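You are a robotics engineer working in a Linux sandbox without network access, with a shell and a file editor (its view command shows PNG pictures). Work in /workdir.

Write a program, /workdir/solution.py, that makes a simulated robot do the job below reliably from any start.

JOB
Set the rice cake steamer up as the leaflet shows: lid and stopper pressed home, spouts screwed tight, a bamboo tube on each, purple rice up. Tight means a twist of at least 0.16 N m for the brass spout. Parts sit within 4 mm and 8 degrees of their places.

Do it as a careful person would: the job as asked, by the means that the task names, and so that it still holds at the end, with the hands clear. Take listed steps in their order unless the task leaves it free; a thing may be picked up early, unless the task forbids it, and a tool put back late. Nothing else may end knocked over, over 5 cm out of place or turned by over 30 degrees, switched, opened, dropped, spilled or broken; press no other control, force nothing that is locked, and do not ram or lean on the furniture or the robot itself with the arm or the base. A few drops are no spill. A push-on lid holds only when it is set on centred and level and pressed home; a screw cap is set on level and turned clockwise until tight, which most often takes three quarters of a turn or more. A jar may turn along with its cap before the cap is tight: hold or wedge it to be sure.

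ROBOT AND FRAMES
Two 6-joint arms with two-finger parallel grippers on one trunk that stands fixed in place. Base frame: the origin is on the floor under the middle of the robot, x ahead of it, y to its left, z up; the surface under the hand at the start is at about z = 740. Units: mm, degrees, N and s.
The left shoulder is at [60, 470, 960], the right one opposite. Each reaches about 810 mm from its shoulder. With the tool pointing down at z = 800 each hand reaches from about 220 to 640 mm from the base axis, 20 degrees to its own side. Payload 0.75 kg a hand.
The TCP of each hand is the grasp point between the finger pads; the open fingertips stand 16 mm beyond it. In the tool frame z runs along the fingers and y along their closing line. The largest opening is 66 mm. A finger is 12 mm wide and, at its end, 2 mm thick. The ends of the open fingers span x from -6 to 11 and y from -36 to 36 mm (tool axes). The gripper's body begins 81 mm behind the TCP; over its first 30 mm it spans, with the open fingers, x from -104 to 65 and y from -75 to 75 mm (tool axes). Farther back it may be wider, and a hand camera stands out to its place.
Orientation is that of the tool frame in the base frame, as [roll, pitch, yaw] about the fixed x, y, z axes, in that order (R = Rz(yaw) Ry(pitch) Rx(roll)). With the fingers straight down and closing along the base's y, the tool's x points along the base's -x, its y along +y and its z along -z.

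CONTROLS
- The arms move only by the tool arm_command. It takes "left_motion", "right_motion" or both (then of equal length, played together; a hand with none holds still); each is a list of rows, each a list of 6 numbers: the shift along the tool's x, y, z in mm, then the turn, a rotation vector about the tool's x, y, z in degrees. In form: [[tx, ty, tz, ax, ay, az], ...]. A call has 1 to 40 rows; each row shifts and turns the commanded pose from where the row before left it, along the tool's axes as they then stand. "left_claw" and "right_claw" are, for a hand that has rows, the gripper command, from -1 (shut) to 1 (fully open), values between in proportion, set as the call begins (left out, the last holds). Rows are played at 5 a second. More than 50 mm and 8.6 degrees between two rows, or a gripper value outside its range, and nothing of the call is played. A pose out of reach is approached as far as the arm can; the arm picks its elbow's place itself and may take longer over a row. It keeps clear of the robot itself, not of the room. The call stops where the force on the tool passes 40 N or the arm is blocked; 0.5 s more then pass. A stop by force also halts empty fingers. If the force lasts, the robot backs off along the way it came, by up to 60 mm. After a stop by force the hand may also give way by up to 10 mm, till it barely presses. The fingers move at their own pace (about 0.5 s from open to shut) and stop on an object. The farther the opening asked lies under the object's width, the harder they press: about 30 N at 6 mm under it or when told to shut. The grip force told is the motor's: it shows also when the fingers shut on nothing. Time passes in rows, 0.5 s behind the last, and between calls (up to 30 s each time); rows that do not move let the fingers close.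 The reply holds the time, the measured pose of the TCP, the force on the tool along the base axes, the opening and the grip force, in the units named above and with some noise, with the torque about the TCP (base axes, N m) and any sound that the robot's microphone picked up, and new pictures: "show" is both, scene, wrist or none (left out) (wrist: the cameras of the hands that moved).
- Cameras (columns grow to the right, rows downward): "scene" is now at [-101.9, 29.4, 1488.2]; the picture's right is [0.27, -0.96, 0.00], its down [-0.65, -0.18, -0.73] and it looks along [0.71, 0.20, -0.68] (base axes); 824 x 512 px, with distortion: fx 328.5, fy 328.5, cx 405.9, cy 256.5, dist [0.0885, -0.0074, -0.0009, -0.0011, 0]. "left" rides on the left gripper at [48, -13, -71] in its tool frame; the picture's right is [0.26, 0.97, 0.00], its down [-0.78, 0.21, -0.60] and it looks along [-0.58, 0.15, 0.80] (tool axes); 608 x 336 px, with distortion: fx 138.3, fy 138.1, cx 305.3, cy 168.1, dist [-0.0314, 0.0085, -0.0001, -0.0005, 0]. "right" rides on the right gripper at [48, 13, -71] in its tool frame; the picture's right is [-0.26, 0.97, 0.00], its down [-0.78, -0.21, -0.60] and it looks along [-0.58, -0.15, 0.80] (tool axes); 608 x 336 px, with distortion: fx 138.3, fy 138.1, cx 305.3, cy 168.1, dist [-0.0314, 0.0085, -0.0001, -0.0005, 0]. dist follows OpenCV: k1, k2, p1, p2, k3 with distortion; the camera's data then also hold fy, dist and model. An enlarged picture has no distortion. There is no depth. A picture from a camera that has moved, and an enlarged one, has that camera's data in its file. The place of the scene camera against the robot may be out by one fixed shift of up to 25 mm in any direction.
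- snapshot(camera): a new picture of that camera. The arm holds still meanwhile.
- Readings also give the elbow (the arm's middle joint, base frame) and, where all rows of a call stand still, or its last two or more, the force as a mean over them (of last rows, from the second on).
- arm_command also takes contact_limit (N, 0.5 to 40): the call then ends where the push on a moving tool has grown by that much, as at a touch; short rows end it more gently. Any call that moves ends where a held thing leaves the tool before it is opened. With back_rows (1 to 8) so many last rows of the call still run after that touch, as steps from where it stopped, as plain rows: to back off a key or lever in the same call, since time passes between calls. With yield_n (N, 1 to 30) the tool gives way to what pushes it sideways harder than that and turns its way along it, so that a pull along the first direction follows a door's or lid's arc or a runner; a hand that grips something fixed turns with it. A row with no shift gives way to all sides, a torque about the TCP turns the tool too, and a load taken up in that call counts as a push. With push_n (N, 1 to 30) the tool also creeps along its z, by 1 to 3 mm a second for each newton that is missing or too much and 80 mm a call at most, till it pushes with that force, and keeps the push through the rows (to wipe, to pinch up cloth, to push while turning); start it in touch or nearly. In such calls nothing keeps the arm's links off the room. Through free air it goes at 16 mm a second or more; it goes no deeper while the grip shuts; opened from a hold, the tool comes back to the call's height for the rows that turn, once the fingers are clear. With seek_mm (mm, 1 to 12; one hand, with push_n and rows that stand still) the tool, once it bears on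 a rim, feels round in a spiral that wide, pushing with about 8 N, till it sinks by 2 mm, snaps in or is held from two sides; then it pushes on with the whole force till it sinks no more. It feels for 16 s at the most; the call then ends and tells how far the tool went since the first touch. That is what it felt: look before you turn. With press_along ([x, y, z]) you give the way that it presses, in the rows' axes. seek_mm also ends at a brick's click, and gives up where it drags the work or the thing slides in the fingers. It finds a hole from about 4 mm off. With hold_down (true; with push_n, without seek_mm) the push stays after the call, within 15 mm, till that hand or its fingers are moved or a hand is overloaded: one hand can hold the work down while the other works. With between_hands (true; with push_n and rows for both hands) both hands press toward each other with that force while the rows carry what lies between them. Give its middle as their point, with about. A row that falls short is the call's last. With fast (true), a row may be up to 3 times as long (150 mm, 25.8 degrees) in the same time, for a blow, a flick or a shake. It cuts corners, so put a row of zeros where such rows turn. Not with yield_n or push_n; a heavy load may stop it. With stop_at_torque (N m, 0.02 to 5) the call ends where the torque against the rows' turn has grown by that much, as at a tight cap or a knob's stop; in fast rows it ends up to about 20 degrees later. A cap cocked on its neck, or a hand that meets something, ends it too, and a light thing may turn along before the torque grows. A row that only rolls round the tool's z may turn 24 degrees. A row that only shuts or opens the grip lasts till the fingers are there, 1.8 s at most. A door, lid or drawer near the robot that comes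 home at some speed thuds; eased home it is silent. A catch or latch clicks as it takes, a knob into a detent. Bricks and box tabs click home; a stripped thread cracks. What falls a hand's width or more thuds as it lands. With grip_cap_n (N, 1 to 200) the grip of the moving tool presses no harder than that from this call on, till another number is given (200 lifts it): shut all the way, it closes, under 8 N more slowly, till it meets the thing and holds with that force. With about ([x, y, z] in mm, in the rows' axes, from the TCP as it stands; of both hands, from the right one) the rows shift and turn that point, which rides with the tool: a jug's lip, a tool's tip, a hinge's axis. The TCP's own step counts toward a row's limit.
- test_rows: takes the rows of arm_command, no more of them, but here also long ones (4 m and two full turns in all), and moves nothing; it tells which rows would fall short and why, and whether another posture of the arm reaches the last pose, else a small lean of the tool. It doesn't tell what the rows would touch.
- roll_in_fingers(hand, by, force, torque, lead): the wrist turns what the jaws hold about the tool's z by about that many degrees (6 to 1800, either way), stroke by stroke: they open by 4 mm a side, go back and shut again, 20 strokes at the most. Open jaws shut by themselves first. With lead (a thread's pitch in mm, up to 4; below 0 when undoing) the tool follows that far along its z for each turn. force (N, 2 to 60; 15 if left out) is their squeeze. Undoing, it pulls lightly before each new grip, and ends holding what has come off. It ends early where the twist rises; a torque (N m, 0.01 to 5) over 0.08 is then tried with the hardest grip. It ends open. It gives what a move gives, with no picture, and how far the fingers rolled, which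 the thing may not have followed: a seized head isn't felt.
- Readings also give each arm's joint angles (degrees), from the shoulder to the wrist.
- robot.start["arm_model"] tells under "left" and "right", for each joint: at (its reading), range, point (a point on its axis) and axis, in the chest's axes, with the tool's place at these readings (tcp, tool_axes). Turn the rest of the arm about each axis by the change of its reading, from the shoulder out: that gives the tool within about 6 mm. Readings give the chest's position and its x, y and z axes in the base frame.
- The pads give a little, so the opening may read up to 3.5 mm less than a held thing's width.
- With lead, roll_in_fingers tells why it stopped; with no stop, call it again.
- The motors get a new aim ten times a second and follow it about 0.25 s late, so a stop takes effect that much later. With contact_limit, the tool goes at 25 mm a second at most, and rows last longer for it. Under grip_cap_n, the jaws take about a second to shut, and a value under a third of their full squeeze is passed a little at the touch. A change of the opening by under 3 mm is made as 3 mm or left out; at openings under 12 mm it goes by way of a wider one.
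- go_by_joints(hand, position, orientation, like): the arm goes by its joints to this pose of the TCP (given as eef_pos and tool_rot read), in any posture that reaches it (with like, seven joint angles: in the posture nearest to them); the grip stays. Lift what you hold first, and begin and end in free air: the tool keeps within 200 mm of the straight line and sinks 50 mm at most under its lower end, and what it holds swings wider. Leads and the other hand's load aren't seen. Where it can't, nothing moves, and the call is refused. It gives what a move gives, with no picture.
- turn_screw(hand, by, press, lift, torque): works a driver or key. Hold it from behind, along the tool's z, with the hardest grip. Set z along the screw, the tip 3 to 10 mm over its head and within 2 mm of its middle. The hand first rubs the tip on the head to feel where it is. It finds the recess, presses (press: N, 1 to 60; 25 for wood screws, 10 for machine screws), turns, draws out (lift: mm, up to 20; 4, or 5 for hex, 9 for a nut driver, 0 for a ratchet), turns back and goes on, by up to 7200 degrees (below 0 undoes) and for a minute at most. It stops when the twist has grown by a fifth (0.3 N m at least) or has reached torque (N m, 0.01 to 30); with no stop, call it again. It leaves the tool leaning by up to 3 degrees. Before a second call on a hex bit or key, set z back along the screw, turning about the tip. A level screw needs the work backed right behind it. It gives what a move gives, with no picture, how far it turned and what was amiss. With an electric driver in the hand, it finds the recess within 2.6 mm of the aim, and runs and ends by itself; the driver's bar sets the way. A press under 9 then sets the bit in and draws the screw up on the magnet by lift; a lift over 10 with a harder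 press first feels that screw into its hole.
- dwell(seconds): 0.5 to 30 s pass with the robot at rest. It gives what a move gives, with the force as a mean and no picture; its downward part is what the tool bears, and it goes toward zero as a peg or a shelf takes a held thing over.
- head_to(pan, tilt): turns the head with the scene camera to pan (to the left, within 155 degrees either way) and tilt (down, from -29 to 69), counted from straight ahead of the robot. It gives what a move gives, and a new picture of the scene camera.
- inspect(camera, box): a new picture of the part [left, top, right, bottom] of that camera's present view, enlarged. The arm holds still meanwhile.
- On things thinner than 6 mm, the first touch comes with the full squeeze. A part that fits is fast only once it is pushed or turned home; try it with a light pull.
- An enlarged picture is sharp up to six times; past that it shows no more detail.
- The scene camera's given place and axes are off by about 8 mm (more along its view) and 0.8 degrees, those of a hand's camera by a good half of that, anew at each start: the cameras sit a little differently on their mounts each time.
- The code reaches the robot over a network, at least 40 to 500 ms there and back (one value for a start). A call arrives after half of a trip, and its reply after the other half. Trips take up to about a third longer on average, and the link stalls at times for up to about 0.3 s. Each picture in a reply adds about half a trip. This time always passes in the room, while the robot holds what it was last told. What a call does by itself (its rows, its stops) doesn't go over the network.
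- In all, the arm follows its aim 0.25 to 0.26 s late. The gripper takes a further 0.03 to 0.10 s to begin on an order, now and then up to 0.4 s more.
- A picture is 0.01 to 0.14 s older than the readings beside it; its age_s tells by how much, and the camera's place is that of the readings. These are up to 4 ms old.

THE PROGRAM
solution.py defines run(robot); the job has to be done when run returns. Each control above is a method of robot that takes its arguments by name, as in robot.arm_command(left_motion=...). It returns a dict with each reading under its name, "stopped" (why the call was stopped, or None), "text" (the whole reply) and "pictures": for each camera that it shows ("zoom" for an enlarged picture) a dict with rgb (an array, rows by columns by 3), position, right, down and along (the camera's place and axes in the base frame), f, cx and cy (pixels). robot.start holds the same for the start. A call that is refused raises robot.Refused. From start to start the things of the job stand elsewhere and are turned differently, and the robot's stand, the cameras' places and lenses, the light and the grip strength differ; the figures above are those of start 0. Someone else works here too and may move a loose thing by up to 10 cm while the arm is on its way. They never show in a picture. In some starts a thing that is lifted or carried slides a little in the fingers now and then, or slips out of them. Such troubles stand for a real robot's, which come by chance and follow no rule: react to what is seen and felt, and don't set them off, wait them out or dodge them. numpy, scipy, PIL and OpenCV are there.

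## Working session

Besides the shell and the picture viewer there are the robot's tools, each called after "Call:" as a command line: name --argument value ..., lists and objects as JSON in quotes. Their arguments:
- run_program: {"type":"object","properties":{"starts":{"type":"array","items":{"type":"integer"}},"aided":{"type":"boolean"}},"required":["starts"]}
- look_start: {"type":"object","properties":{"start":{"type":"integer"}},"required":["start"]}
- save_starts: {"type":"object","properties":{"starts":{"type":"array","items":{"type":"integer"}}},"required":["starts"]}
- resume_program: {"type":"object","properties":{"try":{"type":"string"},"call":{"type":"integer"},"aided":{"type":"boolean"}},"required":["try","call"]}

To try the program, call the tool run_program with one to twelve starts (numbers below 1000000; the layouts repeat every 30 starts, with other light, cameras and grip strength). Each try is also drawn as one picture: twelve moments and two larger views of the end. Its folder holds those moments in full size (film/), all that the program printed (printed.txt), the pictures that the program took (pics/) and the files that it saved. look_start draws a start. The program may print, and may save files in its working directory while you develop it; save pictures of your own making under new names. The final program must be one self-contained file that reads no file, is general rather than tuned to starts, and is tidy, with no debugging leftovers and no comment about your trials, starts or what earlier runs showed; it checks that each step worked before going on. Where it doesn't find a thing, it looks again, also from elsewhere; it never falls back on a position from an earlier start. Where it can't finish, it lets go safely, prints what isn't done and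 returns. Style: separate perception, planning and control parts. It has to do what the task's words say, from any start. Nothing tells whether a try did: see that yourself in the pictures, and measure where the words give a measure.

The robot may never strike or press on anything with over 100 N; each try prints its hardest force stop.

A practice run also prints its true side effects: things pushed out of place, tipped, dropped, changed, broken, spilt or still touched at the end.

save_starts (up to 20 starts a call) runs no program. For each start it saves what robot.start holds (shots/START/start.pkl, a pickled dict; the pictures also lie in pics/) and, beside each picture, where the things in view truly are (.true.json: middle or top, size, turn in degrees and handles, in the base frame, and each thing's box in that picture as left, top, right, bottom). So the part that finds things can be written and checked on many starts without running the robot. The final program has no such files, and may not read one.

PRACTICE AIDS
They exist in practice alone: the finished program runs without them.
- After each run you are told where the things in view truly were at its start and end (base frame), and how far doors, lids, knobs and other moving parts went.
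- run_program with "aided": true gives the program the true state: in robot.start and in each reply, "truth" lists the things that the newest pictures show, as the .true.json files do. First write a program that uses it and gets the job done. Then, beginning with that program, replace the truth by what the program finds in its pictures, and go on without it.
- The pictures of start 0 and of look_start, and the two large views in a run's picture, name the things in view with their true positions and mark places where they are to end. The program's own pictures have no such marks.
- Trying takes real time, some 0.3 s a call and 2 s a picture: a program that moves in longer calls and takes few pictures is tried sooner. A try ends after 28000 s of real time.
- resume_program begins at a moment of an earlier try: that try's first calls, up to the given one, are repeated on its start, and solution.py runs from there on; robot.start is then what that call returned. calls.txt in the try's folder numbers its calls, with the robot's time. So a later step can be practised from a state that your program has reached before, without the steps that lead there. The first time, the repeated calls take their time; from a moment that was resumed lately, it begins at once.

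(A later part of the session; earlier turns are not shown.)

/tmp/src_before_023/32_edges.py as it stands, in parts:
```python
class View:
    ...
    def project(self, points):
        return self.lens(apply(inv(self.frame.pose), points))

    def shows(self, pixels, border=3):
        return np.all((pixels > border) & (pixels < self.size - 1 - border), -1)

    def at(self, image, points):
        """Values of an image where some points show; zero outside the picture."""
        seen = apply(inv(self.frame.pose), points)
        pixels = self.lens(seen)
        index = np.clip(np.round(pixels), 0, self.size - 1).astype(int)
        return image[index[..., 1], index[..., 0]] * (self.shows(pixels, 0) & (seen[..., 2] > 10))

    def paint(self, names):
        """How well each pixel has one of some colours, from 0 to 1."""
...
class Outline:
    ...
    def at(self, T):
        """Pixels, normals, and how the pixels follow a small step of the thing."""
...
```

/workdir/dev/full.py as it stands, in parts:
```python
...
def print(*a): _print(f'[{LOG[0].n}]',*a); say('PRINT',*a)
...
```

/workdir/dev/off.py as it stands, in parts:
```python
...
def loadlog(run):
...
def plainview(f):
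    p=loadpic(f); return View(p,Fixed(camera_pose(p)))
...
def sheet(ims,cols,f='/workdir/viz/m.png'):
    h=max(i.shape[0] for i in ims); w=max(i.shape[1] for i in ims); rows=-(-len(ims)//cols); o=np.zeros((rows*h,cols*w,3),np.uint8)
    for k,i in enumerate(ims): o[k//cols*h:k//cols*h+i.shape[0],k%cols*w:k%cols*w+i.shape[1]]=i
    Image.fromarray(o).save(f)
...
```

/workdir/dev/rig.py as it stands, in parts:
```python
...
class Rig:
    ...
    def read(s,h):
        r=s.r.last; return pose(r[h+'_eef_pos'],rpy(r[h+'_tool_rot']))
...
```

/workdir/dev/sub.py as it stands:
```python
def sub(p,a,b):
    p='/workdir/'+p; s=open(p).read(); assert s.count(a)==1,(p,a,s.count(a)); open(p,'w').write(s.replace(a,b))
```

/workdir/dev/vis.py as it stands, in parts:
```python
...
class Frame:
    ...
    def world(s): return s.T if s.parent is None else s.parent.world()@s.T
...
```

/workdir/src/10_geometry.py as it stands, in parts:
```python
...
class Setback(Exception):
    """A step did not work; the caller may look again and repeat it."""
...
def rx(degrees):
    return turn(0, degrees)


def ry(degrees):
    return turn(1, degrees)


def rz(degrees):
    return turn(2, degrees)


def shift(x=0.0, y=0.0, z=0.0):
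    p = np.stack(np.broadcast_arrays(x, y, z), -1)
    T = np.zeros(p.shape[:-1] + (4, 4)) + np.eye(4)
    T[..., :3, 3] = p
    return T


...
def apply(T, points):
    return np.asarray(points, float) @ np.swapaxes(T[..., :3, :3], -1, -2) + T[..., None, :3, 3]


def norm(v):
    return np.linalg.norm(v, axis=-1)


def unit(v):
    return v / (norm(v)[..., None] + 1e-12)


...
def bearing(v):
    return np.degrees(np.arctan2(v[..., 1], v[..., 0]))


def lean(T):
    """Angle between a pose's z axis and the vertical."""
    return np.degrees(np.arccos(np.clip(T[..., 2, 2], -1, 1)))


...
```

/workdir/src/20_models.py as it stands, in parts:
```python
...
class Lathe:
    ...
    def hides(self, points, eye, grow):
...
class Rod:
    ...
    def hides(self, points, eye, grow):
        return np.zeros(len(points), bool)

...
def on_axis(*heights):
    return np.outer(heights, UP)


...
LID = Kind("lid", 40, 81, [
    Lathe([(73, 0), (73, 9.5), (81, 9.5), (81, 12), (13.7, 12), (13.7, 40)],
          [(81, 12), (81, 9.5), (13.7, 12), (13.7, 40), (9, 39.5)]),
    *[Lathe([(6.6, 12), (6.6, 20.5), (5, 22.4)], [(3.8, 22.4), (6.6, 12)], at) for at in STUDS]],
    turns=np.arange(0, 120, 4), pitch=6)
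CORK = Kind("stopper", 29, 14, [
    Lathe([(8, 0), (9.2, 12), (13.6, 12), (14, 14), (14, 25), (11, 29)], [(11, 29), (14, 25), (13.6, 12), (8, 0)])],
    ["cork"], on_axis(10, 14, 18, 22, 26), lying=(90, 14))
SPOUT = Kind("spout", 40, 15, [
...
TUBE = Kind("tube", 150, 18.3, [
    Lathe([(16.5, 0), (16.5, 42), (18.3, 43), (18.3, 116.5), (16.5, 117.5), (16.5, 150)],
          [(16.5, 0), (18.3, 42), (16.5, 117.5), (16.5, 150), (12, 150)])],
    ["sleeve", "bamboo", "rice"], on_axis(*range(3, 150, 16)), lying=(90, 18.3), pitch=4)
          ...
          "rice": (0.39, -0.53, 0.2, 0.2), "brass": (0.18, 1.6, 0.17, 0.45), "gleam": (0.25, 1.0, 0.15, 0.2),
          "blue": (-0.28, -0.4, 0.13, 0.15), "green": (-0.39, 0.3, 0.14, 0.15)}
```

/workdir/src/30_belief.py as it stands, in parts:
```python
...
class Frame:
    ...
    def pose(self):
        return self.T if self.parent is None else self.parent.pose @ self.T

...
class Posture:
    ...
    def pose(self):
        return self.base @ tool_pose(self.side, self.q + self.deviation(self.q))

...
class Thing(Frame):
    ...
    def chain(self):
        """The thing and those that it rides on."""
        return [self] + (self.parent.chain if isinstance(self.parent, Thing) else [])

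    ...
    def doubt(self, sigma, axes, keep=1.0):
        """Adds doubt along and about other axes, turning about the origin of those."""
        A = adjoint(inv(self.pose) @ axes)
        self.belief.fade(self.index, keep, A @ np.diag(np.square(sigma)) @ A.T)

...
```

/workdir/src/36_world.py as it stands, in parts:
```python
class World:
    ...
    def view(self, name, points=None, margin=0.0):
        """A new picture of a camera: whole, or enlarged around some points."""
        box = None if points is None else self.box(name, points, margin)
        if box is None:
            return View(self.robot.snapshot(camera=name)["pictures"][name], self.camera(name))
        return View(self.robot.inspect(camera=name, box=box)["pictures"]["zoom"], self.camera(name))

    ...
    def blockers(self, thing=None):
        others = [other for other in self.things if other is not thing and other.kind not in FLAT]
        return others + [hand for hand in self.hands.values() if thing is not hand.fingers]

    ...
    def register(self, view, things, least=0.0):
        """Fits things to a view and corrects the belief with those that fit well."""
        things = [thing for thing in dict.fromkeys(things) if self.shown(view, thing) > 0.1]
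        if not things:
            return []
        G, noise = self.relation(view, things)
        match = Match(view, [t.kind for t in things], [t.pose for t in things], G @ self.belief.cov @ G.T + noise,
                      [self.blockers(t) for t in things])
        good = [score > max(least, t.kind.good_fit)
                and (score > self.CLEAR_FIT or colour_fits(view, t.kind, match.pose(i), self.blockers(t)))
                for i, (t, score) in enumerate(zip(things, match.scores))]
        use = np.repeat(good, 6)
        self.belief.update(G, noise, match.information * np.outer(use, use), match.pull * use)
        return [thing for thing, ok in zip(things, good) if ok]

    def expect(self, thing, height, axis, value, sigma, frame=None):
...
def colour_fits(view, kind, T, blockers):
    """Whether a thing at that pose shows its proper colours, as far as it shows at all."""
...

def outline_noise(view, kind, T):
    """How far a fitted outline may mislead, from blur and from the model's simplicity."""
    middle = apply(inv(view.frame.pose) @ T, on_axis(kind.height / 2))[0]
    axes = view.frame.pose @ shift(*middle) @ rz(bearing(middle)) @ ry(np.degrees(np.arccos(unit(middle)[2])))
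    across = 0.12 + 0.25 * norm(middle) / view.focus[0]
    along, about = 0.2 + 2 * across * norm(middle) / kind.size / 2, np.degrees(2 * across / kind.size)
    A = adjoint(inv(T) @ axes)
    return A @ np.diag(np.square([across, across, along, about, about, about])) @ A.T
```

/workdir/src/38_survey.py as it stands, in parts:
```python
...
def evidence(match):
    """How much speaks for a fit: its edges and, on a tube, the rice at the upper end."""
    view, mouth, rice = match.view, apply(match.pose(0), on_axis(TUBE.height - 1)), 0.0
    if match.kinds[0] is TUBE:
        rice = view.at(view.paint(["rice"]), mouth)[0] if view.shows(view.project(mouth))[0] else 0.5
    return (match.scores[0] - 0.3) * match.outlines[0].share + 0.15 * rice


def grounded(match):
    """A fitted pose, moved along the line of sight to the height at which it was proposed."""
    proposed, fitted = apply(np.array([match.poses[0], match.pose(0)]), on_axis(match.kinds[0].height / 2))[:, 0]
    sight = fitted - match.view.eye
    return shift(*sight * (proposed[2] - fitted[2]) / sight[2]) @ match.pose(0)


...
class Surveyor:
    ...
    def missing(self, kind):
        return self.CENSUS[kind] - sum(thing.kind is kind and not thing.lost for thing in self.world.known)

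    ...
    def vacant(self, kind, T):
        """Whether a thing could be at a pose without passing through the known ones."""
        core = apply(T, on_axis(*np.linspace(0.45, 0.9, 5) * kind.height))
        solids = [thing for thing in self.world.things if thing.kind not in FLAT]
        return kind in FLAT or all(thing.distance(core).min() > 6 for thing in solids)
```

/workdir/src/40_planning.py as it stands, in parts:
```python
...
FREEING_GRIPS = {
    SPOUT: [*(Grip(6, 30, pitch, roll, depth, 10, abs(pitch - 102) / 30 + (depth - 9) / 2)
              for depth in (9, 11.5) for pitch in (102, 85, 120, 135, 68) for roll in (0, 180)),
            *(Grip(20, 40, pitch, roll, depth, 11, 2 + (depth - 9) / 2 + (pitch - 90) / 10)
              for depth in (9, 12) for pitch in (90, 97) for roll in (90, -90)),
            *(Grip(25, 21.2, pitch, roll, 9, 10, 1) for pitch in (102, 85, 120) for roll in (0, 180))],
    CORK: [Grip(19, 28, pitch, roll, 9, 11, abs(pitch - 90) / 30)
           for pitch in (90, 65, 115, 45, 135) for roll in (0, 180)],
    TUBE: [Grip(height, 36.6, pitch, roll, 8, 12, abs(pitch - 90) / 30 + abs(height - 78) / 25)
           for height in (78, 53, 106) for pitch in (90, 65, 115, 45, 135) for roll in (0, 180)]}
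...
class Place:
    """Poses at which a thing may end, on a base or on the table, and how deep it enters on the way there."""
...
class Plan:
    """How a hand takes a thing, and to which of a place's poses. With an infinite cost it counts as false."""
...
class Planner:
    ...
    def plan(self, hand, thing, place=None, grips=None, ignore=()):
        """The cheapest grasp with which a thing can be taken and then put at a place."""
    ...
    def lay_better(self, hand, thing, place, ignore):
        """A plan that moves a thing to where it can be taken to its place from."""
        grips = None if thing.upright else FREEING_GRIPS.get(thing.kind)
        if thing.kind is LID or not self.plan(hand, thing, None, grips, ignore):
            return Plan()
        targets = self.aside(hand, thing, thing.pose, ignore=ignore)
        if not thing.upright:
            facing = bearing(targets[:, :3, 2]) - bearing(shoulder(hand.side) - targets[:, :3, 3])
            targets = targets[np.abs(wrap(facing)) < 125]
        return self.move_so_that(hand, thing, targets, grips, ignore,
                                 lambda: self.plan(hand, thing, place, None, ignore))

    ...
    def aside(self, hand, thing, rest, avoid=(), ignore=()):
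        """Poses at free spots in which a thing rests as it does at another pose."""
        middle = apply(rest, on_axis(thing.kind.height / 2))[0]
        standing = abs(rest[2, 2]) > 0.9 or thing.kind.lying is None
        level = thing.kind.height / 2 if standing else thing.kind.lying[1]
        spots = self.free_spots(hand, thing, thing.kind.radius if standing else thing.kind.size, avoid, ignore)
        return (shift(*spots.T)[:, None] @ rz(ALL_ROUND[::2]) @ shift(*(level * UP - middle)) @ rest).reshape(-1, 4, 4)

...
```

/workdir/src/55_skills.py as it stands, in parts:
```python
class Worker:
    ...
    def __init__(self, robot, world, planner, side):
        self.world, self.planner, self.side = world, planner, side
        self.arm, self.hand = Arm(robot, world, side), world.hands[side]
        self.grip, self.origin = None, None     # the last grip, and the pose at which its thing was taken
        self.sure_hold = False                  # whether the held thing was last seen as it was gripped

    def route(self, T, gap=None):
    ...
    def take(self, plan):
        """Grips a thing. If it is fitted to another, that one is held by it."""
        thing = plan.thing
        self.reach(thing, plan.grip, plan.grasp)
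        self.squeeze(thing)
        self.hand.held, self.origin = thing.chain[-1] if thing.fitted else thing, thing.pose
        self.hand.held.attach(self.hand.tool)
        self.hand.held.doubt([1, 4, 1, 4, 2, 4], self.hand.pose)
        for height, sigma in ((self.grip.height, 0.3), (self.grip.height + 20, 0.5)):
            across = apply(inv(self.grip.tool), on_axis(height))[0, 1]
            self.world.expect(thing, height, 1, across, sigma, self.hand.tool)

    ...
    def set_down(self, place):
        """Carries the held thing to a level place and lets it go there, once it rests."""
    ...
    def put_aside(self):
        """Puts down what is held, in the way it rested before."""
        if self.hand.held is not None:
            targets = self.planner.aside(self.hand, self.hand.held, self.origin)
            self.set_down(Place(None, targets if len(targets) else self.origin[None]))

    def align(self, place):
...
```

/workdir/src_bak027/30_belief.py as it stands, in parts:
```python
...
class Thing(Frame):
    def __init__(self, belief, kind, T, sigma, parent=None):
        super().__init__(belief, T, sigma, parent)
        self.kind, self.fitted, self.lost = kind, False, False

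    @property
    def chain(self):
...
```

```bash
cd /workdir; cat src/32_edges.py; cat dev/replay.py
```

```text
class View:
    """A picture together with the frame of its camera."""
    DIRECTIONS, WHITE = 8, np.float32([0.07, 0.13])

    def __init__(self, picture, frame):
        self.frame, self.rgb, self.chroma, self.maps = frame, picture["rgb"], None, (None, None)
        self.size = np.array(self.rgb.shape[1::-1])
        self.focus = np.array([picture["f"], picture.get("fy", picture["f"])])
        self.centre, self.distortion = np.array([picture["cx"], picture["cy"]]), picture.get("dist")
        self.tones = cv2.GaussianBlur(np.log(self.rgb.astype(np.float32) + 12), (0, 0), 0.9)

    @property
    def eye(self):
        return self.frame.pose[:3, 3]

    def lens(self, points):
        n = points[..., :2] / np.maximum(points[..., 2:], 1e-3)
        if self.distortion is not None:
            k1, k2, p1, p2, k3 = self.distortion
            x, y = n[..., 0], n[..., 1]
            r2 = np.minimum(x * x + y * y, 9)
            gain = 1 + r2 * (k1 + r2 * (k2 + r2 * k3))
            n = np.stack([x * gain + 2 * p1 * x * y + p2 * (r2 + 2 * x * x),
                          y * gain + p1 * (r2 + 2 * y * y) + 2 * p2 * x * y], -1)
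        return n * self.focus + self.centre

    def project(self, points):
        return self.lens(apply(inv(self.frame.pose), points))

    def shows(self, pixels, border=3):
        return np.all((pixels > border) & (pixels < self.size - 1 - border), -1)

    def at(self, image, points):
        """Values of an image where some points show; zero outside the picture."""
        seen = apply(inv(self.frame.pose), points)
        pixels = self.lens(seen)
        index = np.clip(np.round(pixels), 0, self.size - 1).astype(int)
        return image[index[..., 1], index[..., 0]] * (self.shows(pixels, 0) & (seen[..., 2] > 10))

    def paint(self, names):
        """How well each pixel has one of some colours, from 0 to 1."""
        if self.chroma is None:
            tones = np.log(cv2.GaussianBlur(self.rgb, (0, 0), 1.0).astype(np.float32) + 4)
            self.chroma = tones[..., :2] - tones[..., 1:]
            greys = self.chroma[(norm(self.chroma - self.WHITE) < 0.2) & (tones[..., 1] > 4)]
            self.chroma -= np.median(np.vstack([greys, self.WHITE]), 0)
        misses = [((self.chroma - paint[:2]) / paint[2:]) ** 2 for paint in np.float32([PAINTS[n] for n in names])]
        return np.exp(-0.5 * np.min([miss[..., 0] + miss[..., 1] for miss in misses], 0))

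    def edges(self, pixels, normals, reach):
        """The strongest edges along each normal: their offsets in pixels, and weights from 0 to 1."""
        steps = np.arange(-reach - 1.5, reach + 1.6, 0.5)
        line = pixels[:, None] + steps[:, None] * normals[:, None]
        tones = sum(cv2.remap(self.tones, (line + k * normals[:, None, ::-1] * [1, -1]).astype(np.float32), None,
                              cv2.INTER_CUBIC, borderMode=cv2.BORDER_REPLICATE) for k in (-1.5, 0, 1.5)) / 3
        slope = norm(tones[:, 2:] - tones[:, :-2])
        before, at, after = slope[:, :-2], slope[:, 1:-1], slope[:, 2:]
        peaks = np.where((at > before) & (at >= after), at, 0)
        offsets = steps[2:-2] + 0.25 * (before - after) / np.minimum(before - 2 * at + after, -1e-9)
        best = np.argsort(-peaks, 1)[:, :4]
        peaks, offsets = np.take_along_axis(peaks, best, 1), np.take_along_axis(offsets, best, 1)
        return np.where(peaks > 0, offsets, 0), peaks ** 2 / (peaks ** 2 + 0.07 ** 2)

    def edge_maps(self, blur):
        """For each direction of the normal, how clearly an edge runs near each pixel."""
        level = round(np.log(blur) / np.log(1.4))
        if self.maps[0] != level:
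            tones = cv2.GaussianBlur(self.tones, (0, 0), 0.8)
            gx, gy = (cv2.Sobel(tones, -1, *order) / 8 for order in ((1, 0), (0, 1)))
            xx, xy, yy = (np.einsum("ijk,ijk->ij", a, b) for a, b in ((gx, gx), (gx, gy), (gy, gy)))
            strength, size = (xx + yy) / (xx + yy + 0.04 ** 2), 2 * np.hypot(2 * xy, xx - yy) + 1e-12
            blur, wide, maps = 1.4 ** level, int(7 * 1.4 ** level + 7) | 1, []
            for angle in np.linspace(0, 2 * np.pi, self.DIRECTIONS, endpoint=False, dtype=np.float32):
                agreement = 0.5 + ((xx - yy) * np.cos(angle) + 2 * xy * np.sin(angle)) / size
                near = cv2.GaussianBlur(strength * agreement * agreement * agreement, (0, 0), blur)
                maps.append(near - 0.6 * cv2.blur(cv2.blur(near, (wide, wide)), (wide, wide)))
            self.maps = level, np.array(maps)
        return self.maps[1]

    def edge_support(self, maps, pixels, normals):
        """Mean of the edge maps along outlines; pixels may hold many outlines."""
        which = np.round(bearing(normals) / 180 * self.DIRECTIONS).astype(int) % self.DIRECTIONS
        at = np.clip(np.round(pixels), 0, self.size - 1).astype(int)
        return (maps[which, at[..., 1], at[..., 0]] * self.shows(pixels, 1)).mean(-1)


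class Outline:
    """The edges of a kind of thing at some pose, as far as a view can show them."""

    def __init__(self, view, kind, T, blockers=(), spacing=4):
        eye = apply(inv(T), [view.eye])[0]
        edge = np.vstack([piece.outline(eye, spacing * norm(eye) / view.focus[0]) for piece in kind.pieces])
        edge = edge[~np.any([piece.hides(edge[:, :3], eye, -0.05) for piece in kind.pieces], 0)]
        whole, seen = len(edge), apply(inv(view.frame.pose) @ T, edge[:, :3])
        edge = edge[view.shows(view.lens(seen)) & (seen[:, 2] > 10)]
        for blocker in blockers:
            edge = edge[~blocker.hides(apply(T, edge[:, :3]), view.eye)]
        self.view, self.points, self.directions = view, edge[:, :3], edge[:, 3:]
        self.share = len(edge) / max(whole, 1)

    def __len__(self):
        return len(self.points)

    def at(self, T):
        """Pixels, normals, and how the pixels follow a small step of the thing."""
        seen = inv(self.view.frame.pose) @ T
        pixels = self.view.lens(apply(seen, self.points))
        by_shift = np.stack([self.view.lens(apply(seen, self.points + 0.05 * axis)) - pixels
                             for axis in np.eye(3)], -1) / 0.05
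        by_turn = np.radians(np.cross(self.points[:, None], by_shift))
        along = unit(np.einsum("nij,nj->ni", by_shift, self.directions))
        return pixels, along[:, ::-1] * [-1, 1], np.concatenate([by_shift, by_turn], -1)


class Match:
    """Fits the outlines of some things to a view, within their joint doubt."""
    SEARCH_SIZE = 5000

    def __init__(self, view, kinds, poses, spread, blockers):
        self.view, self.kinds, self.poses, self.spread, self.blockers = view, kinds, poses, spread, blockers
        self.precision = inv(spread + 1e-6 * np.eye(len(spread)))
        self.steps = np.zeros(len(spread))
        self.trace()
        scale = self.search()
        for scale in np.geomspace(scale, 0.8, 4):
            self.trace()
            self.refine(scale)
        self.refine(0.8)

    def pose(self, i):
        return self.poses[i] @ from_step(self.steps[6 * i:6 * i + 6])

    def trace(self):
        self.outlines = [Outline(self.view, kind, self.pose(i), self.blockers[i])
                         for i, kind in enumerate(self.kinds)]

    def linearise(self):
        parts = [outline.at(self.pose(i)) for i, outline in enumerate(self.outlines)]
        owner = np.repeat(np.arange(len(parts)), [len(outline) for outline in self.outlines])
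        pixels, normals, own = (np.concatenate(column) for column in zip(*parts))
        flow = np.zeros((len(owner), 2, len(parts), 6))
        flow[np.arange(len(owner)), :, owner] = own
        return pixels, normals, flow.reshape(len(owner), 2, len(self.steps)), owner

    def search(self):
        """Tries a grid over the ways in which the doubt moves the outlines most; gives the error left."""
        pixels, normals, flow, _ = self.linearise()
        if len(pixels) < 10:
            return 1.0
        some = np.linspace(0, len(pixels) - 1, min(len(pixels), 200)).astype(int)
        pixels, normals, flow = pixels[some], normals[some], flow[some]
        root = np.linalg.cholesky(self.spread + 1e-6 * np.eye(len(self.spread)))
        _, sizes, modes = np.linalg.svd(np.einsum("ni,nij->nj", normals, flow) @ root / np.sqrt(len(pixels)), False)
        if sizes[0] < 1.5:
            return 2.0
        for pitch in np.geomspace(1.2, 40, 40):
            halves = np.round(3 * sizes / pitch - 0.3).astype(int)[:6]
            if np.prod(2 * halves + 1) <= self.SEARCH_SIZE:
                break
        draws = np.array(combinations(*[np.arange(-h, h + 1) * pitch / (s + 1e-9) for h, s in zip(halves, sizes)])).T
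        steps = draws @ modes[:len(halves)] @ root.T
        support = self.view.edge_support(self.view.edge_maps(0.8 * pitch),
                                         pixels + np.einsum("nij,kj->kni", flow, steps), normals)
        self.steps = steps[np.argmax(support - 0.012 * support.max() * (draws ** 2).sum(1))]
        return max(2.0, 1.2 * pitch)

    def refine(self, scale):
        pixels, normals, flow, owner = self.linearise()
        count = len(self.kinds)
        self.information, self.pull = np.zeros((6 * count, 6 * count)), np.zeros(6 * count)
        self.scores = np.zeros(count)
        if len(pixels) == 0:
            return
        offsets, weights = self.view.edges(pixels, normals, int(2.5 * scale + 1))
        J = np.einsum("ni,nij->nj", normals, flow)
        offsets, steps = offsets + (J @ self.steps)[:, None], self.steps
        for _ in range(8):
            near = weights * np.exp(-0.5 * ((offsets - (J @ steps)[:, None]) / scale) ** 2)
            trust = 1 / (near.sum(1) + 0.15) / (4 * scale ** 2)
            self.information = J.T @ (J * (trust * near.sum(1))[:, None])
            self.pull = J.T @ (trust * (near * offsets).sum(1))
            steps = np.linalg.solve(self.information + self.precision, self.pull)
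        self.steps = steps
        hits = (weights * np.exp(-0.5 * (offsets - (J @ steps)[:, None]) ** 2)).max(1)
        self.scores = np.bincount(owner, hits, count) / np.maximum(np.bincount(owner, None, count), 1)

exec(open('/workdir/dev/off.py').read())
class Replay:
    class Refused(Exception): pass
    def __init__(s,run,n=0):
        s.L=loadlog(run); s.n=n; s.start=s.get(0)
    def get(s,n):
        d=dict(s.L[n][2]); d['pictures']={k:(loadpic(v['file']) if 'file' in v else v) for k,v in d['pictures'].items()}; return d
    def __getattr__(s,name):
        def f(**kw):
            s.n+=1; assert s.L[s.n][0]==name,(s.n,name,s.L[s.n][0]); return s.get(s.n)
        return f
if __name__=='__main__':
  for run in sys.argv[1:]:
    r=Replay(run); job=Job(r); w=job.world
    k=next(i for i,l in enumerate(r.L) if l[0]=='head_to'); r.n=k-1; w.note(r.L[k-1][2]); w.aim_head(); job.surveyor.survey()
    print(run,' '.join(f"{t.kind.name[:3]}{np.round(t.middle).astype(int).tolist()}l{lean(t.pose):.0f}".replace(' ','') for t in w.things))
```

```bash
cd /workdir; sed -n 140,203p src/30_belief.py; cat dev/off.py; cat dev/p3.py; cat dev/sub.py
```

```text
        local, eye = apply(inv(self.pose), points), apply(inv(self.pose), [eye])[0]
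        for sign in (1, -1):
            faces = ConvexHull(finger_corners(self.gap, sign)).equations
            outside, rate = local @ faces[:, :3].T + faces[:, 3] - grow, (eye - local) @ faces[:, :3].T
            t = -outside / np.where(np.abs(rate) < 1e-9, 1e-9, rate)
            hidden |= np.where(rate < 0, t, 0).max(1) < np.where(rate < 0, 1, t).min(1)
        return hidden


class Thing(Frame):
    def __init__(self, belief, kind, T, sigma, parent=None):
        super().__init__(belief, T, sigma, parent)
        self.kind, self.fitted, self.lost, self.guessed = kind, False, False, False

    @property
    def chain(self):
        """The thing and those that it rides on."""
        return [self] + (self.parent.chain if isinstance(self.parent, Thing) else [])

    @property
    def middle(self):
        return apply(self.pose, [[0, 0, self.kind.height / 2]])[0]

    @property
    def upright(self):
        return lean(self.pose) < 20

    def doubt(self, sigma, axes, keep=1.0):
        """Adds doubt along and about other axes, turning about the origin of those."""
        A = adjoint(inv(self.pose) @ axes)
        self.belief.fade(self.index, keep, A @ np.diag(np.square(sigma)) @ A.T)

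    def put(self, T, sigma, axes=None):
        """Forgets the old pose. The new one is doubted along the base axes unless others are given."""
        self.parent, self.T = None, T
        self.doubt(sigma, shift(*self.middle) if axes is None else axes, keep=0.0)

    def attach(self, parent):
        """From now on the thing rides with another frame, or with none."""
        pose, before = self.pose, self.jacobian()
        self.parent, self.T = parent, pose if parent is None else inv(parent.pose) @ pose
        change = np.eye(len(self.belief.cov))
        change[self.index] += adjoint(inv(pose)) @ (before - self.jacobian())
        self.belief.cov = change @ self.belief.cov @ change.T

    def hides(self, points, eye, grow=1.0):
        local = apply(inv(self.pose), np.vstack([points, eye]))
        return np.any([piece.hides(local[:-1], local[-1], grow) for piece in self.kind.pieces], 0)

    def distance(self, points):
        return self.kind.distance(apply(inv(self.pose), points))


def read_pose(reply, side):
    roll, pitch, yaw = reply[side + "_tool_rot"]
    return shift(*reply[side + "_eef_pos"]) @ rz(yaw) @ ry(pitch) @ rx(roll)


def camera_pose(picture):
    T = shift(*picture["position"])
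    U, _, V = np.linalg.svd(np.array([picture[axis] for axis in ("right", "down", "along")], float).T)
    T[:3, :3] = U @ V
    return T

import glob,json,pickle,sys,os
for f in sorted(glob.glob('/workdir/src/*.py')): exec(open(f).read())
exec(open('/workdir/dev/tools.py').read())
sys.path.insert(0,'/workdir/dev')
from PIL import Image
Match=_Match
def say(*a): pass
def loadpic(f):
    d=json.load(open(f[:-4]+'.json')); d={k:(np.array(v) if isinstance(v,list) else v) for k,v in d.items()}
    d['rgb']=np.array(Image.open(f).convert('RGB')); d['file']=f; return d
def loadlog(run):
    run=run if '/' in run else '/workdir/runs/'+run; L=[]
    with open(run+'/log.pkl','rb') as f:
        for _ in range(100000):
            try: L.append(pickle.load(f))
            except EOFError: break
    files=sorted(glob.glob(run+'/pics/*.png')); k=0; last=None
    for n,kw,d in L:
        if 'left_eef_pos' in d: last=d
        d['state']=last; names=list(d['pictures']); grp=files[k:k+len(names)]; k+=len(names)
        for nm in names:
            c=[f for f in grp if f.endswith(nm+'.png')]
            if c: d['pictures'][nm]['file']=c[0]
    return L
class Fixed:
    def __init__(s,T): s.pose=T
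def plainview(f):
    p=loadpic(f); return View(p,Fixed(camera_pose(p)))
def overlay(view,items,z=1):
    im=cv2.resize((255*(view.rgb/255)**.75).astype(np.uint8),None,fx=z,fy=z,interpolation=cv2.INTER_CUBIC)
    for k,T in items:
        o=Outline(view,k,T)
        if len(o):
            for u,v in ((o.at(T)[0]+.5)*z).astype(int): im[v,u]=(0,255,255)
    return im
def sheet(ims,cols,f='/workdir/viz/m.png'):
    h=max(i.shape[0] for i in ims); w=max(i.shape[1] for i in ims); rows=-(-len(ims)//cols); o=np.zeros((rows*h,cols*w,3),np.uint8)
    for k,i in enumerate(ims): o[k//cols*h:k//cols*h+i.shape[0],k%cols*w:k%cols*w+i.shape[1]]=i
    Image.fromarray(o).save(f)
def response(view,kind,T):
    o=Outline(view,kind,T); px,n,_=o.at(T); off,w=view.edges(px,n,3); return (w*np.exp(-.5*(off/1.2)**2)).max(1).mean()
# offline: a thing lying anywhere; p3.py RUN ck kind seeds...
exec(open('/workdir/dev/p1.py').read().split("if __name__")[0])
run,ck,kn=sys.argv[1:4]; kind=KINDS[kn]
for seed in sys.argv[4:]:
    with open(f'/workdir/runs/{run}/ck_job_{ck}.pkl','rb') as f: job=_U(f).load()
    w,p=job.world,job.planner; rng=np.random.default_rng(int(seed)); lid=w.one(LID); t0=time.process_time()
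    for s,h in w.hands.items(): h.note(shift(290,450*SIDES[s],1060)@tool_down(),66)
    t=[t for t in w.all(kind) if not t.fitted][0]; t.lost=True; t.attach(None); home=t.middle
    for _ in range(500):
        xy=home[:2]+rng.normal(0,70,2) if int(seed)%2 else lid.middle[:2]+rng.normal(0,110,2)
        T=shift(*w.floor(xy[None])[0])@kind.resting(rng.uniform(0,360),*kind.lying); b=kind.balls(); c=apply(T,b[:,:3])
        ok=all((o.distance(c)-b[:,3]).min()>-1 for o in w.things) and xy[0]>310
        if ok: t.T=T; t.lost=False; break
    out=[f'{t.middle.round()} {bearing(t.pose[:3,2]):.0f}']
    if kind is CORK: place=Place(lid, shift(z=LID.height - CORK_PLUG) @ rz(ALL_ROUND), CORK_PLUG); sides=('left','right')
    elif kind is TUBE:
        k=[s for s in STUDS if not any(norm(o.middle[:2]-apply(lid.pose,[[*s,0]])[0,:2])<10 for o in w.all(TUBE))][0]
        place=Place(lid,shift(*k,24)@rz(ALL_ROUND),28); sides=('right','left')
    else:
        gaps = rz([30, 150, 270]) @ shift(52, 0, LID_TOP); place=Place(lid,(gaps[:,None]@rz(ALL_ROUND)).reshape(-1,4,4)); sides=('right','left')
    done=False
    for side in sides:
        for _ in range(6):
            pl=p.next_move(w.hands[side],[t],place)
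            if not pl: break
            if pl.place is place: out.append(side[0]+' '+desc(pl)); done=True; break
            m=pl.thing; was=m.middle; m.T=pl.place.targets[0]; out.append(f"{side[0]} MOVE({m.kind.name[:2]} {desc(pl)} {was[0]:.0f},{was[1]:.0f}>{m.middle[0]:.0f},{m.middle[1]:.0f} l{lean(m.pose):.0f})")
        if done: break
    print(seed,'ok  ' if done else 'FAIL',' '.join(out),'%.0fs'%(time.process_time()-t0),flush=True)
def sub(p,a,b):
    p='/workdir/'+p; s=open(p).read(); assert s.count(a)==1,(p,a,s.count(a)); open(p,'w').write(s.replace(a,b))
```

```bash
cd /workdir; cat > dev/c1.py <<'E'
exec(open('/workdir/dev/off.py').read())
ims=[]
for run in ('029_start68','029_start72','028_start30','028_start46','028_start61','028_start65','028_start67','028_start71','028_start77'):
    L=loadlog(run); got=0
    for i,(n,kw,d) in enumerate(L):
        c=[o for o in d.get('truth') or [] if o['name']=='cork stopper']
        if c and n=='inspect' and 'file' in d['pictures']['zoom'] and (c[0]['centre'][2]>890 or c[0]['tilt']>100) and got<2:
            v=plainview(d['pictures']['zoom']['file']); p=v.project(np.array([c[0]['centre']]))[0]
            s=v.focus[0]/norm(np.array(c[0]['centre'])-v.eye)
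            if not v.shows(p[None])[0] or s<0.9: continue
            v.paint(['cork']); r=int(40*s); x,y=p.astype(int); sl=np.s_[max(y-r,0):y+r,max(x-r,0):x+r]
            ch=v.chroma[sl]; rgb=v.rgb[sl]; m=(ch[...,0]>0.15)&(ch[...,0]<0.5)&(ch[...,1]>0.3)&(ch[...,1]<0.9)
            m=cv2.erode(m.astype(np.uint8),np.ones((5,5)))>0
            if m.sum()>10:
                print(run,i,kw['camera'],m.sum(),np.median(ch[m],0),ch[m].std(0),'bamboo',np.median(v.paint(['bamboo'])[sl][m]).round(2),'cork',np.median(v.paint(['cork'])[sl][m]).round(2)); got+=1
                o=rgb.copy(); o[m&(np.indices(m.shape).sum(0)%4==0)]=(0,255,255); ims.append(cv2.resize(o,(200,200)))
sheet(ims,7)
E
timeout 300 python3 dev/c1.py
```

```text
029_start68 624 right 72 [0.27 0.66] [0.03 0.09] bamboo 0.32 cork 0.0
029_start68 626 right 783 [0.23 0.59] [0.06 0.15] bamboo 0.42 cork 0.0
029_start72 583 scene 109 [0.27 0.37] [0.01 0.03] bamboo 0.28 cork 0.02
029_start72 584 scene 94 [0.28 0.36] [0.01 0.03] bamboo 0.24 cork 0.02
028_start30 522 left 211 [0.18 0.49] [0.02 0.06] bamboo 0.87 cork 0.0
028_start30 525 left 27 [0.23 0.7 ] [0.03 0.1 ] bamboo 0.41 cork 0.0
028_start46 472 left 1139 [0.23 0.77] [0.04 0.16] bamboo 0.18 cork 0.0
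028_start46 475 left 92 [0.21 0.6 ] [0.02 0.06] bamboo 0.68 cork 0.0
028_start61 448 left 163 [0.21 0.61] [0.02 0.06] bamboo 0.68 cork 0.0
028_start61 452 scene 58 [0.19 0.56] [0.02 0.11] bamboo 0.7 cork 0.0
028_start65 481 left 62 [0.22 0.62] [0.03 0.1 ] bamboo 0.59 cork 0.0
028_start65 483 left 824 [0.22 0.63] [0.02 0.13] bamboo 0.55 cork 0.0
028_start67 505 left 676 [0.2  0.63] [0.02 0.07] bamboo 0.65 cork 0.0
028_start67 506 left 16 [0.23 0.68] [0.02 0.07] bamboo 0.37 cork 0.0
028_start71 475 left 1085 [0.22 0.68] [0.02 0.09] bamboo 0.44 cork 0.0
028_start71 476 left 57 [0.24 0.72] [0.01 0.07] bamboo 0.28 cork 0.0
028_start77 509 left 792 [0.21 0.66] [0.01 0.06] bamboo 0.56 cork 0.0
028_start77 512 left 115 [0.22 0.7 ] [0.03 0.08] bamboo 0.34 cork 0.0
```

View /workdir/viz/m.png

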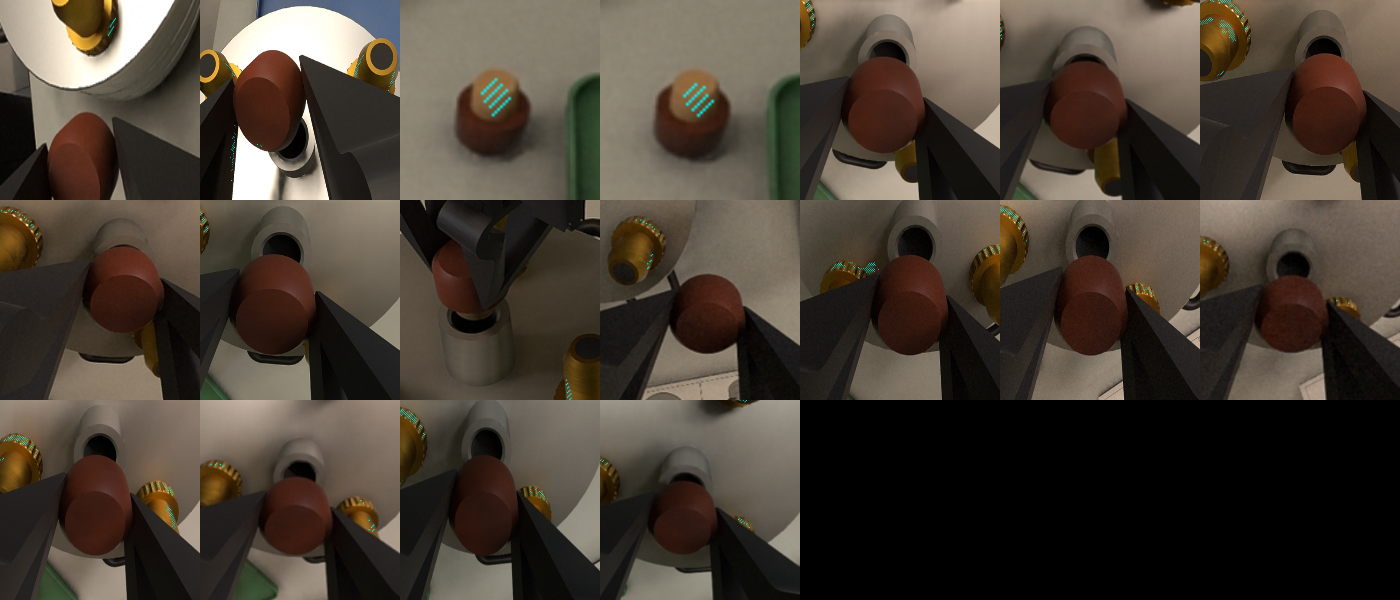

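```bash
cd /workdir; timeout 100 python3 - <<'E'
exec(open('/workdir/dev/sub.py').read())
sub('src/20_models.py','''    ["cork"], on_axis(10, 14, 18, 22, 26), lying=(90, 14))''','''    ["cork"], on_axis(10, 14, 18, 22, 26), lying=(62, 13.6))''')
sub('src/20_models.py','''          "blue": (-0.28, -0.4, 0.13, 0.15), "green": (-0.39, 0.3, 0.14, 0.15)}
''','''          "plug": (0.3, 0.42, 0.1, 0.13), "blue": (-0.28, -0.4, 0.13, 0.15), "green": (-0.39, 0.3, 0.14, 0.15)}

# Things that look much the same when turned over about some height: that height, and the colours of foot and top.
ENDS = {TUBE: (79.8, "bamboo", "rice"), CORK: (20.5, "plug", "cork")}
''')
sub('src/30_belief.py','''        self.kind, self.fitted, self.lost, self.guessed = kind, False, False, False
''','''        self.kind, self.fitted, self.lost = kind, False, False
        self.guessed, self.rest = False, T      # whether it is known only roughly; the pose it was last taken from
''')
sub('src/30_belief.py','''    def attach(self, parent):''','''    def turn_over(self):
        """Swaps its ends in the belief."""
        flip = shift(z=2 * ENDS[self.kind][0]) @ rx(180)
        self.T, self.rest = self.T @ flip, self.rest @ flip
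        self.doubt([5, 5, 5, 4, 4, 4], shift(*self.middle), keep=0.0)

    def attach(self, parent):''')
sub('src/36_world.py','''        return [thing for thing, ok in zip(things, good) if ok]
''','''        found = [thing for thing, ok in zip(things, good) if ok]
        for thing in found:
            if not thing.fitted and ends_swapped(view, thing.kind, thing.pose, self.blockers(thing)):
                thing.turn_over()
                raise Setback(f"the {thing.kind.name} is the other way round")
        return found
''')
sub('src/36_world.py','''def outline_noise(view, kind, T):''','''def ends_swapped(view, kind, T, blockers):
    """Whether the end of a thing that faces the camera has the colour of its other end."""
    top = int((view.eye - T[:3, 3]) @ T[:3, 2] > kind.height / 2)
    face = apply(T @ rz(np.arange(0, 360, 45)), [[4, 0, top * kind.height]])[:, 0]
    if kind not in ENDS or unit(view.eye - face[0]) @ T[:3, 2] * (2 * top - 1) < 0.3 \\
            or any(blocker.hides(face, view.eye).any() for blocker in blockers):
        return False
    own, other = (view.at(view.paint([ENDS[kind][end]]), face).mean() for end in (1 + top, 2 - top))
    return own < 0.05 and other > 0.3


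def outline_noise(view, kind, T):''')
sub('src/38_survey.py','''                if self.missing(kind) and match.scores[0] > least and evidence(match) > 0.08 \\
                        and self.vacant(kind, grounded(match)) \\
                        and colour_fits(match.view, kind, match.pose(0), self.world.blockers()):
''','''                fit = match.view, kind, match.pose(0), self.world.blockers()
                if self.missing(kind) and match.scores[0] > least and evidence(match) > 0.08 \\
                        and self.vacant(kind, grounded(match)) and colour_fits(*fit) and not ends_swapped(*fit):
''')
sub('src/55_skills.py','''        self.grip, self.origin = None, None     # the last grip, and the pose at which its thing was taken
        self.sure_hold = False                  # whether the held thing was last seen as it was gripped
''','''        self.grip, self.sure_hold = None, False     # the last grip; whether its thing was last seen as it was gripped
''')
sub('src/55_skills.py','''        self.hand.held, self.origin = thing.chain[-1] if thing.fitted else thing, thing.pose
''','''        self.hand.held = thing.chain[-1] if thing.fitted else thing
        self.hand.held.rest = self.hand.held.pose
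''')
sub('src/55_skills.py','''        if self.hand.held is not None:
            targets = self.planner.aside(self.hand, self.hand.held, self.origin)
            self.set_down(Place(None, targets if len(targets) else self.origin[None]))
''','''        if (thing := self.hand.held) is not None:
            targets = self.planner.aside(self.hand, thing, thing.rest)
            self.set_down(Place(None, targets if len(targets) else thing.rest[None]))
''')
sub('src/40_planning.py','''        """A plan that moves a thing to where it can be taken to its place from."""
        grips = None if thing.upright else FREEING_GRIPS.get(thing.kind)
        if thing.kind is LID or not self.plan(hand, thing, None, grips, ignore):
            return Plan()
        targets = self.aside(hand, thing, thing.pose, ignore=ignore)
''','''        """A plan that moves a thing to where it can be taken to its place from. One that stands
        on its head is laid on its side."""
        grips = None if thing.upright else FREEING_GRIPS.get(thing.kind)
        if thing.kind is LID or not (taking := self.plan(hand, thing, None, grips, ignore)):
            return Plan()
        rest = thing.pose if lean(thing.pose) < 160 else ry(90) @ rz(-bearing(taking.grasp[:3, 2]))
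        targets = self.aside(hand, thing, rest, ignore=ignore)
''')
sub('src/40_planning.py','''for pitch in (90, 65, 115, 45, 135) for roll in (0, 180)],
    TUBE''','''for pitch in (90, 65, 115, 45, 135, 150) for roll in (0, 180)],
    TUBE''')
E
grep -n "origin" src/*.py; cat dev/p1.py | head -30
sed -i 's/kind.resting(rng.uniform(0,360),\*kind.lying)/kind.resting(rng.uniform(0,360),*((180,14.5) if os.environ.get("HEAD") else kind.lying))/' dev/p3.py
grep CHECKPOINT runs/028_start61/debug.txt | tr '\n' ' '; grep CHECKPOINT runs/028_start67/debug.txt | tr '\n' ' '
```

```text
src/20_models.py:221:    """A board that leans back along x on a stand; the middle of its lower edge is the origin."""
src/20_models.py:251:    """A kind of thing. Its origin is the middle of its foot when it stands upright.
src/20_models.py:265:        """Poses with the middle at a level over the origin."""
src/30_belief.py:169:        """Adds doubt along and about other axes, turning about the origin of those."""
# offline planning on detected layouts
exec(open('/workdir/dev/off.py').read())
import time
KINDS={k.name:k for k in Surveyor.CENSUS}
class Rob: start=pickle.load(open('/workdir/shots/0/start.pkl','rb'))
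def mk(st):
    w=World(Rob)
    for s,h in w.hands.items(): h.note(shift(290,450*SIDES[s],1060)@tool_down(),66)
    for n,T in pickle.load(open(f'/workdir/viz/found{st}.pkl','rb')): w.add(KINDS[n],T,[1]*6)
    return w,Planner(w)
def desc(pl):
    if not pl: return 'NONE'
    T=pl.thing.pose@pl.grasp; g=pl.grip
    return f"{pl.cost:.1f}:p{180-lean(g.tool):.0f}r{int(g.tool[2,0]>0)}h{g.height:.0f}"
if __name__=='__main__':
  for st in sys.argv[1:]:
    w,p=mk(st); L,R=w.hands.values(); lid,bo=w.one(LID),w.one(BOILER); t0=time.process_time(); out=[]
    studs=np.c_[STUDS,[12]*3]
    opts=[(p.boiler_move(apply(bo.pose@rz(a),studs)),a) for a in (0,60)]; (move,c),a=min(opts,key=lambda o:o[0][1])
    pl=p.plan(L,lid,Place(bo,shift(z=LID_SEAT)@rz(a+np.array([0,120,240])),9.5)); out.append('lid '+desc(pl))
    lid.T=bo.pose@shift(z=LID_SEAT)@rz(a); lid.attach(bo); bo.T=shift(*move)@bo.T
    out.append(f"move {move} c{c:.1f} far {norm(apply(lid.pose,studs)[:,:2]-shoulder('left')[:2]).max():.0f} R{norm(bo.middle[:2]-shoulder('right')[:2]):.0f} in{p.inside_table(bo.middle[None])[0]:.0f}")
    stage=(rz([30,150,270])@shift(52,0,LID_TOP)); stage=stage[norm((lid.pose@stage)[:,:2,3]-shoulder('left')[:2])<UPRIGHT_REACH+5]
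    place=Place(lid,(stage[:,None]@rz(ALL_ROUND)).reshape(-1,4,4)); todo=w.all(SPOUT)
    for k in np.argsort(norm(apply(lid.pose,studs)-shoulder('right')))[::-1]:
        if not todo: break
        pl=min(p.plan(R,s,place) for s in todo); sp=pl.thing or todo[0]; out.append('sp '+desc(pl))
        if not pl:
            out.append('['+' '.join(desc(p.plan(R,sp,place,ignore=[t])) for t in w.all(TUBE))+' all:'+desc(p.plan(R,sp,place,ignore=w.all(TUBE)))+' any:'+desc(p.plan(R,sp))+f' {sp.middle.round()} {bearing(sp.pose[:3,2]):.0f}]')
        todo.remove(sp); sp.T=lid.pose@shift(*studs[k])
[27 95s] CHECKPOINT job [71 183s] CHECKPOINT job [82 208s] CHECKPOINT job [109 276s] CHECKPOINT job [198 478s] CHECKPOINT job [223 547s] CHECKPOINT job [317 760s] CHECKPOINT job [343 829s] CHECKPOINT job [433 1034s] CHECKPOINT job [476 1115s] CHECKPOINT job [514 1187s] CHECKPOINT job [550 1263s] CHECKPOINT job [590 1337s] CHECKPOINT job [597 1350s] CHECKPOINT job [29 89s] CHECKPOINT job [72 161s] CHECKPOINT job [99 220s] CHECKPOINT job [212 439s] CHECKPOINT job [238 499s] CHECKPOINT job [320 676s] CHECKPOINT job [389 837s] CHECKPOINT job [491 1034s] CHECKPOINT job [533 1104s] CHECKPOINT job [569 1162s] CHECKPOINT job [606 1220s] CHECKPOINT job [641 1274s] CHECKPOINT job [648 1290s] CHECKPOINT job 
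```

```bash
cd /workdir; (timeout 550 python3 dev/p3.py 028_start61 433 stopper 1 2 3 4 5 6 7 8 9 10 > /tmp/a.txt 2>&1 &) ; HEAD=1 timeout 550 python3 dev/p3.py 028_start67 491 stopper 1 2 3 4 5 6 7 8 9 10; echo; cat /tmp/a.txt
```

```text
1 ok   [518. 357. 758.] 52 l MOVE(st 9.4:p135r1h19 518,357>435,445 l90) l 7.6:p45r1h22 2s
2 ok   [366. 155. 754.] 99 l MOVE(st 8.0:p135r1h19 366,155>435,445 l90) l 7.6:p45r1h22 5s
3 ok   [466. 333. 758.] -127 l MOVE(st 7.5:p135r1h19 466,333>435,445 l90) l 7.6:p45r1h22 4s
4 ok   [ 650. -140.  754.] -26 r MOVE(st 8.8:p135r1h19 650,-140>405,-305 l90) r 12.6:p60r1h22 7s
5 ok   [438. 207. 754.] -174 l MOVE(st 7.7:p135r1h19 438,207>435,445 l90) l 7.6:p45r1h22 17s
6 ok   [387. 182. 754.] 119 l MOVE(st 7.3:p135r1h19 387,182>435,445 l90) l 7.6:p45r1h22 8s
7 ok   [494. 320. 758.] -81 l MOVE(st 7.4:p135r1h19 494,320>435,445 l90) l 7.6:p45r1h22 4s
8 ok   [555. 155. 754.] 93 l MOVE(st 7.6:p135r1h19 555,155>435,400 l90) l 7.6:p45r1h22 7s
9 ok   [433. 157. 754.] 23 l MOVE(st 7.3:p135r1h19 433,157>435,445 l90) l 7.6:p45r1h22 7s
10 ok   [495. 165. 754.] 153 l MOVE(st 7.3:p135r1h19 495,165>435,445 l90) l 7.6:p45r1h22 11s

1 ok   [462. 435. 758.] 152 l 5.7:p30r0h22 1s
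2 ok   [441.  48. 863.] -67 l 8.2:p60r0h22 0s
3 ok   [696. 193. 754.] -72 l MOVE(st 6.9:p90r0h19 696,193>525,400 l62) l 4.3:p30r0h22 2s
4 ok   [348.  86. 863.] -9 l 6.2:p45r0h22 0s
5 ok   [497. 279. 758.] -174 l 6.2:p45r0h22 1s
6 ok   [536. 301. 758.] 133 l 5.2:p15r1h22 1s
7 ok   [553. 392. 758.] -81 l 4.5:p30r0h22 0s
8 ok   [ 381. -149.  758.] 141 l 6.4:p15r1h22 0s
9 ok   [497. 389. 758.] -143 l 4.4:p30r0h22 0s
10 ok   [449.  78. 863.] 49 l 4.4:p0r0h22 7s
```

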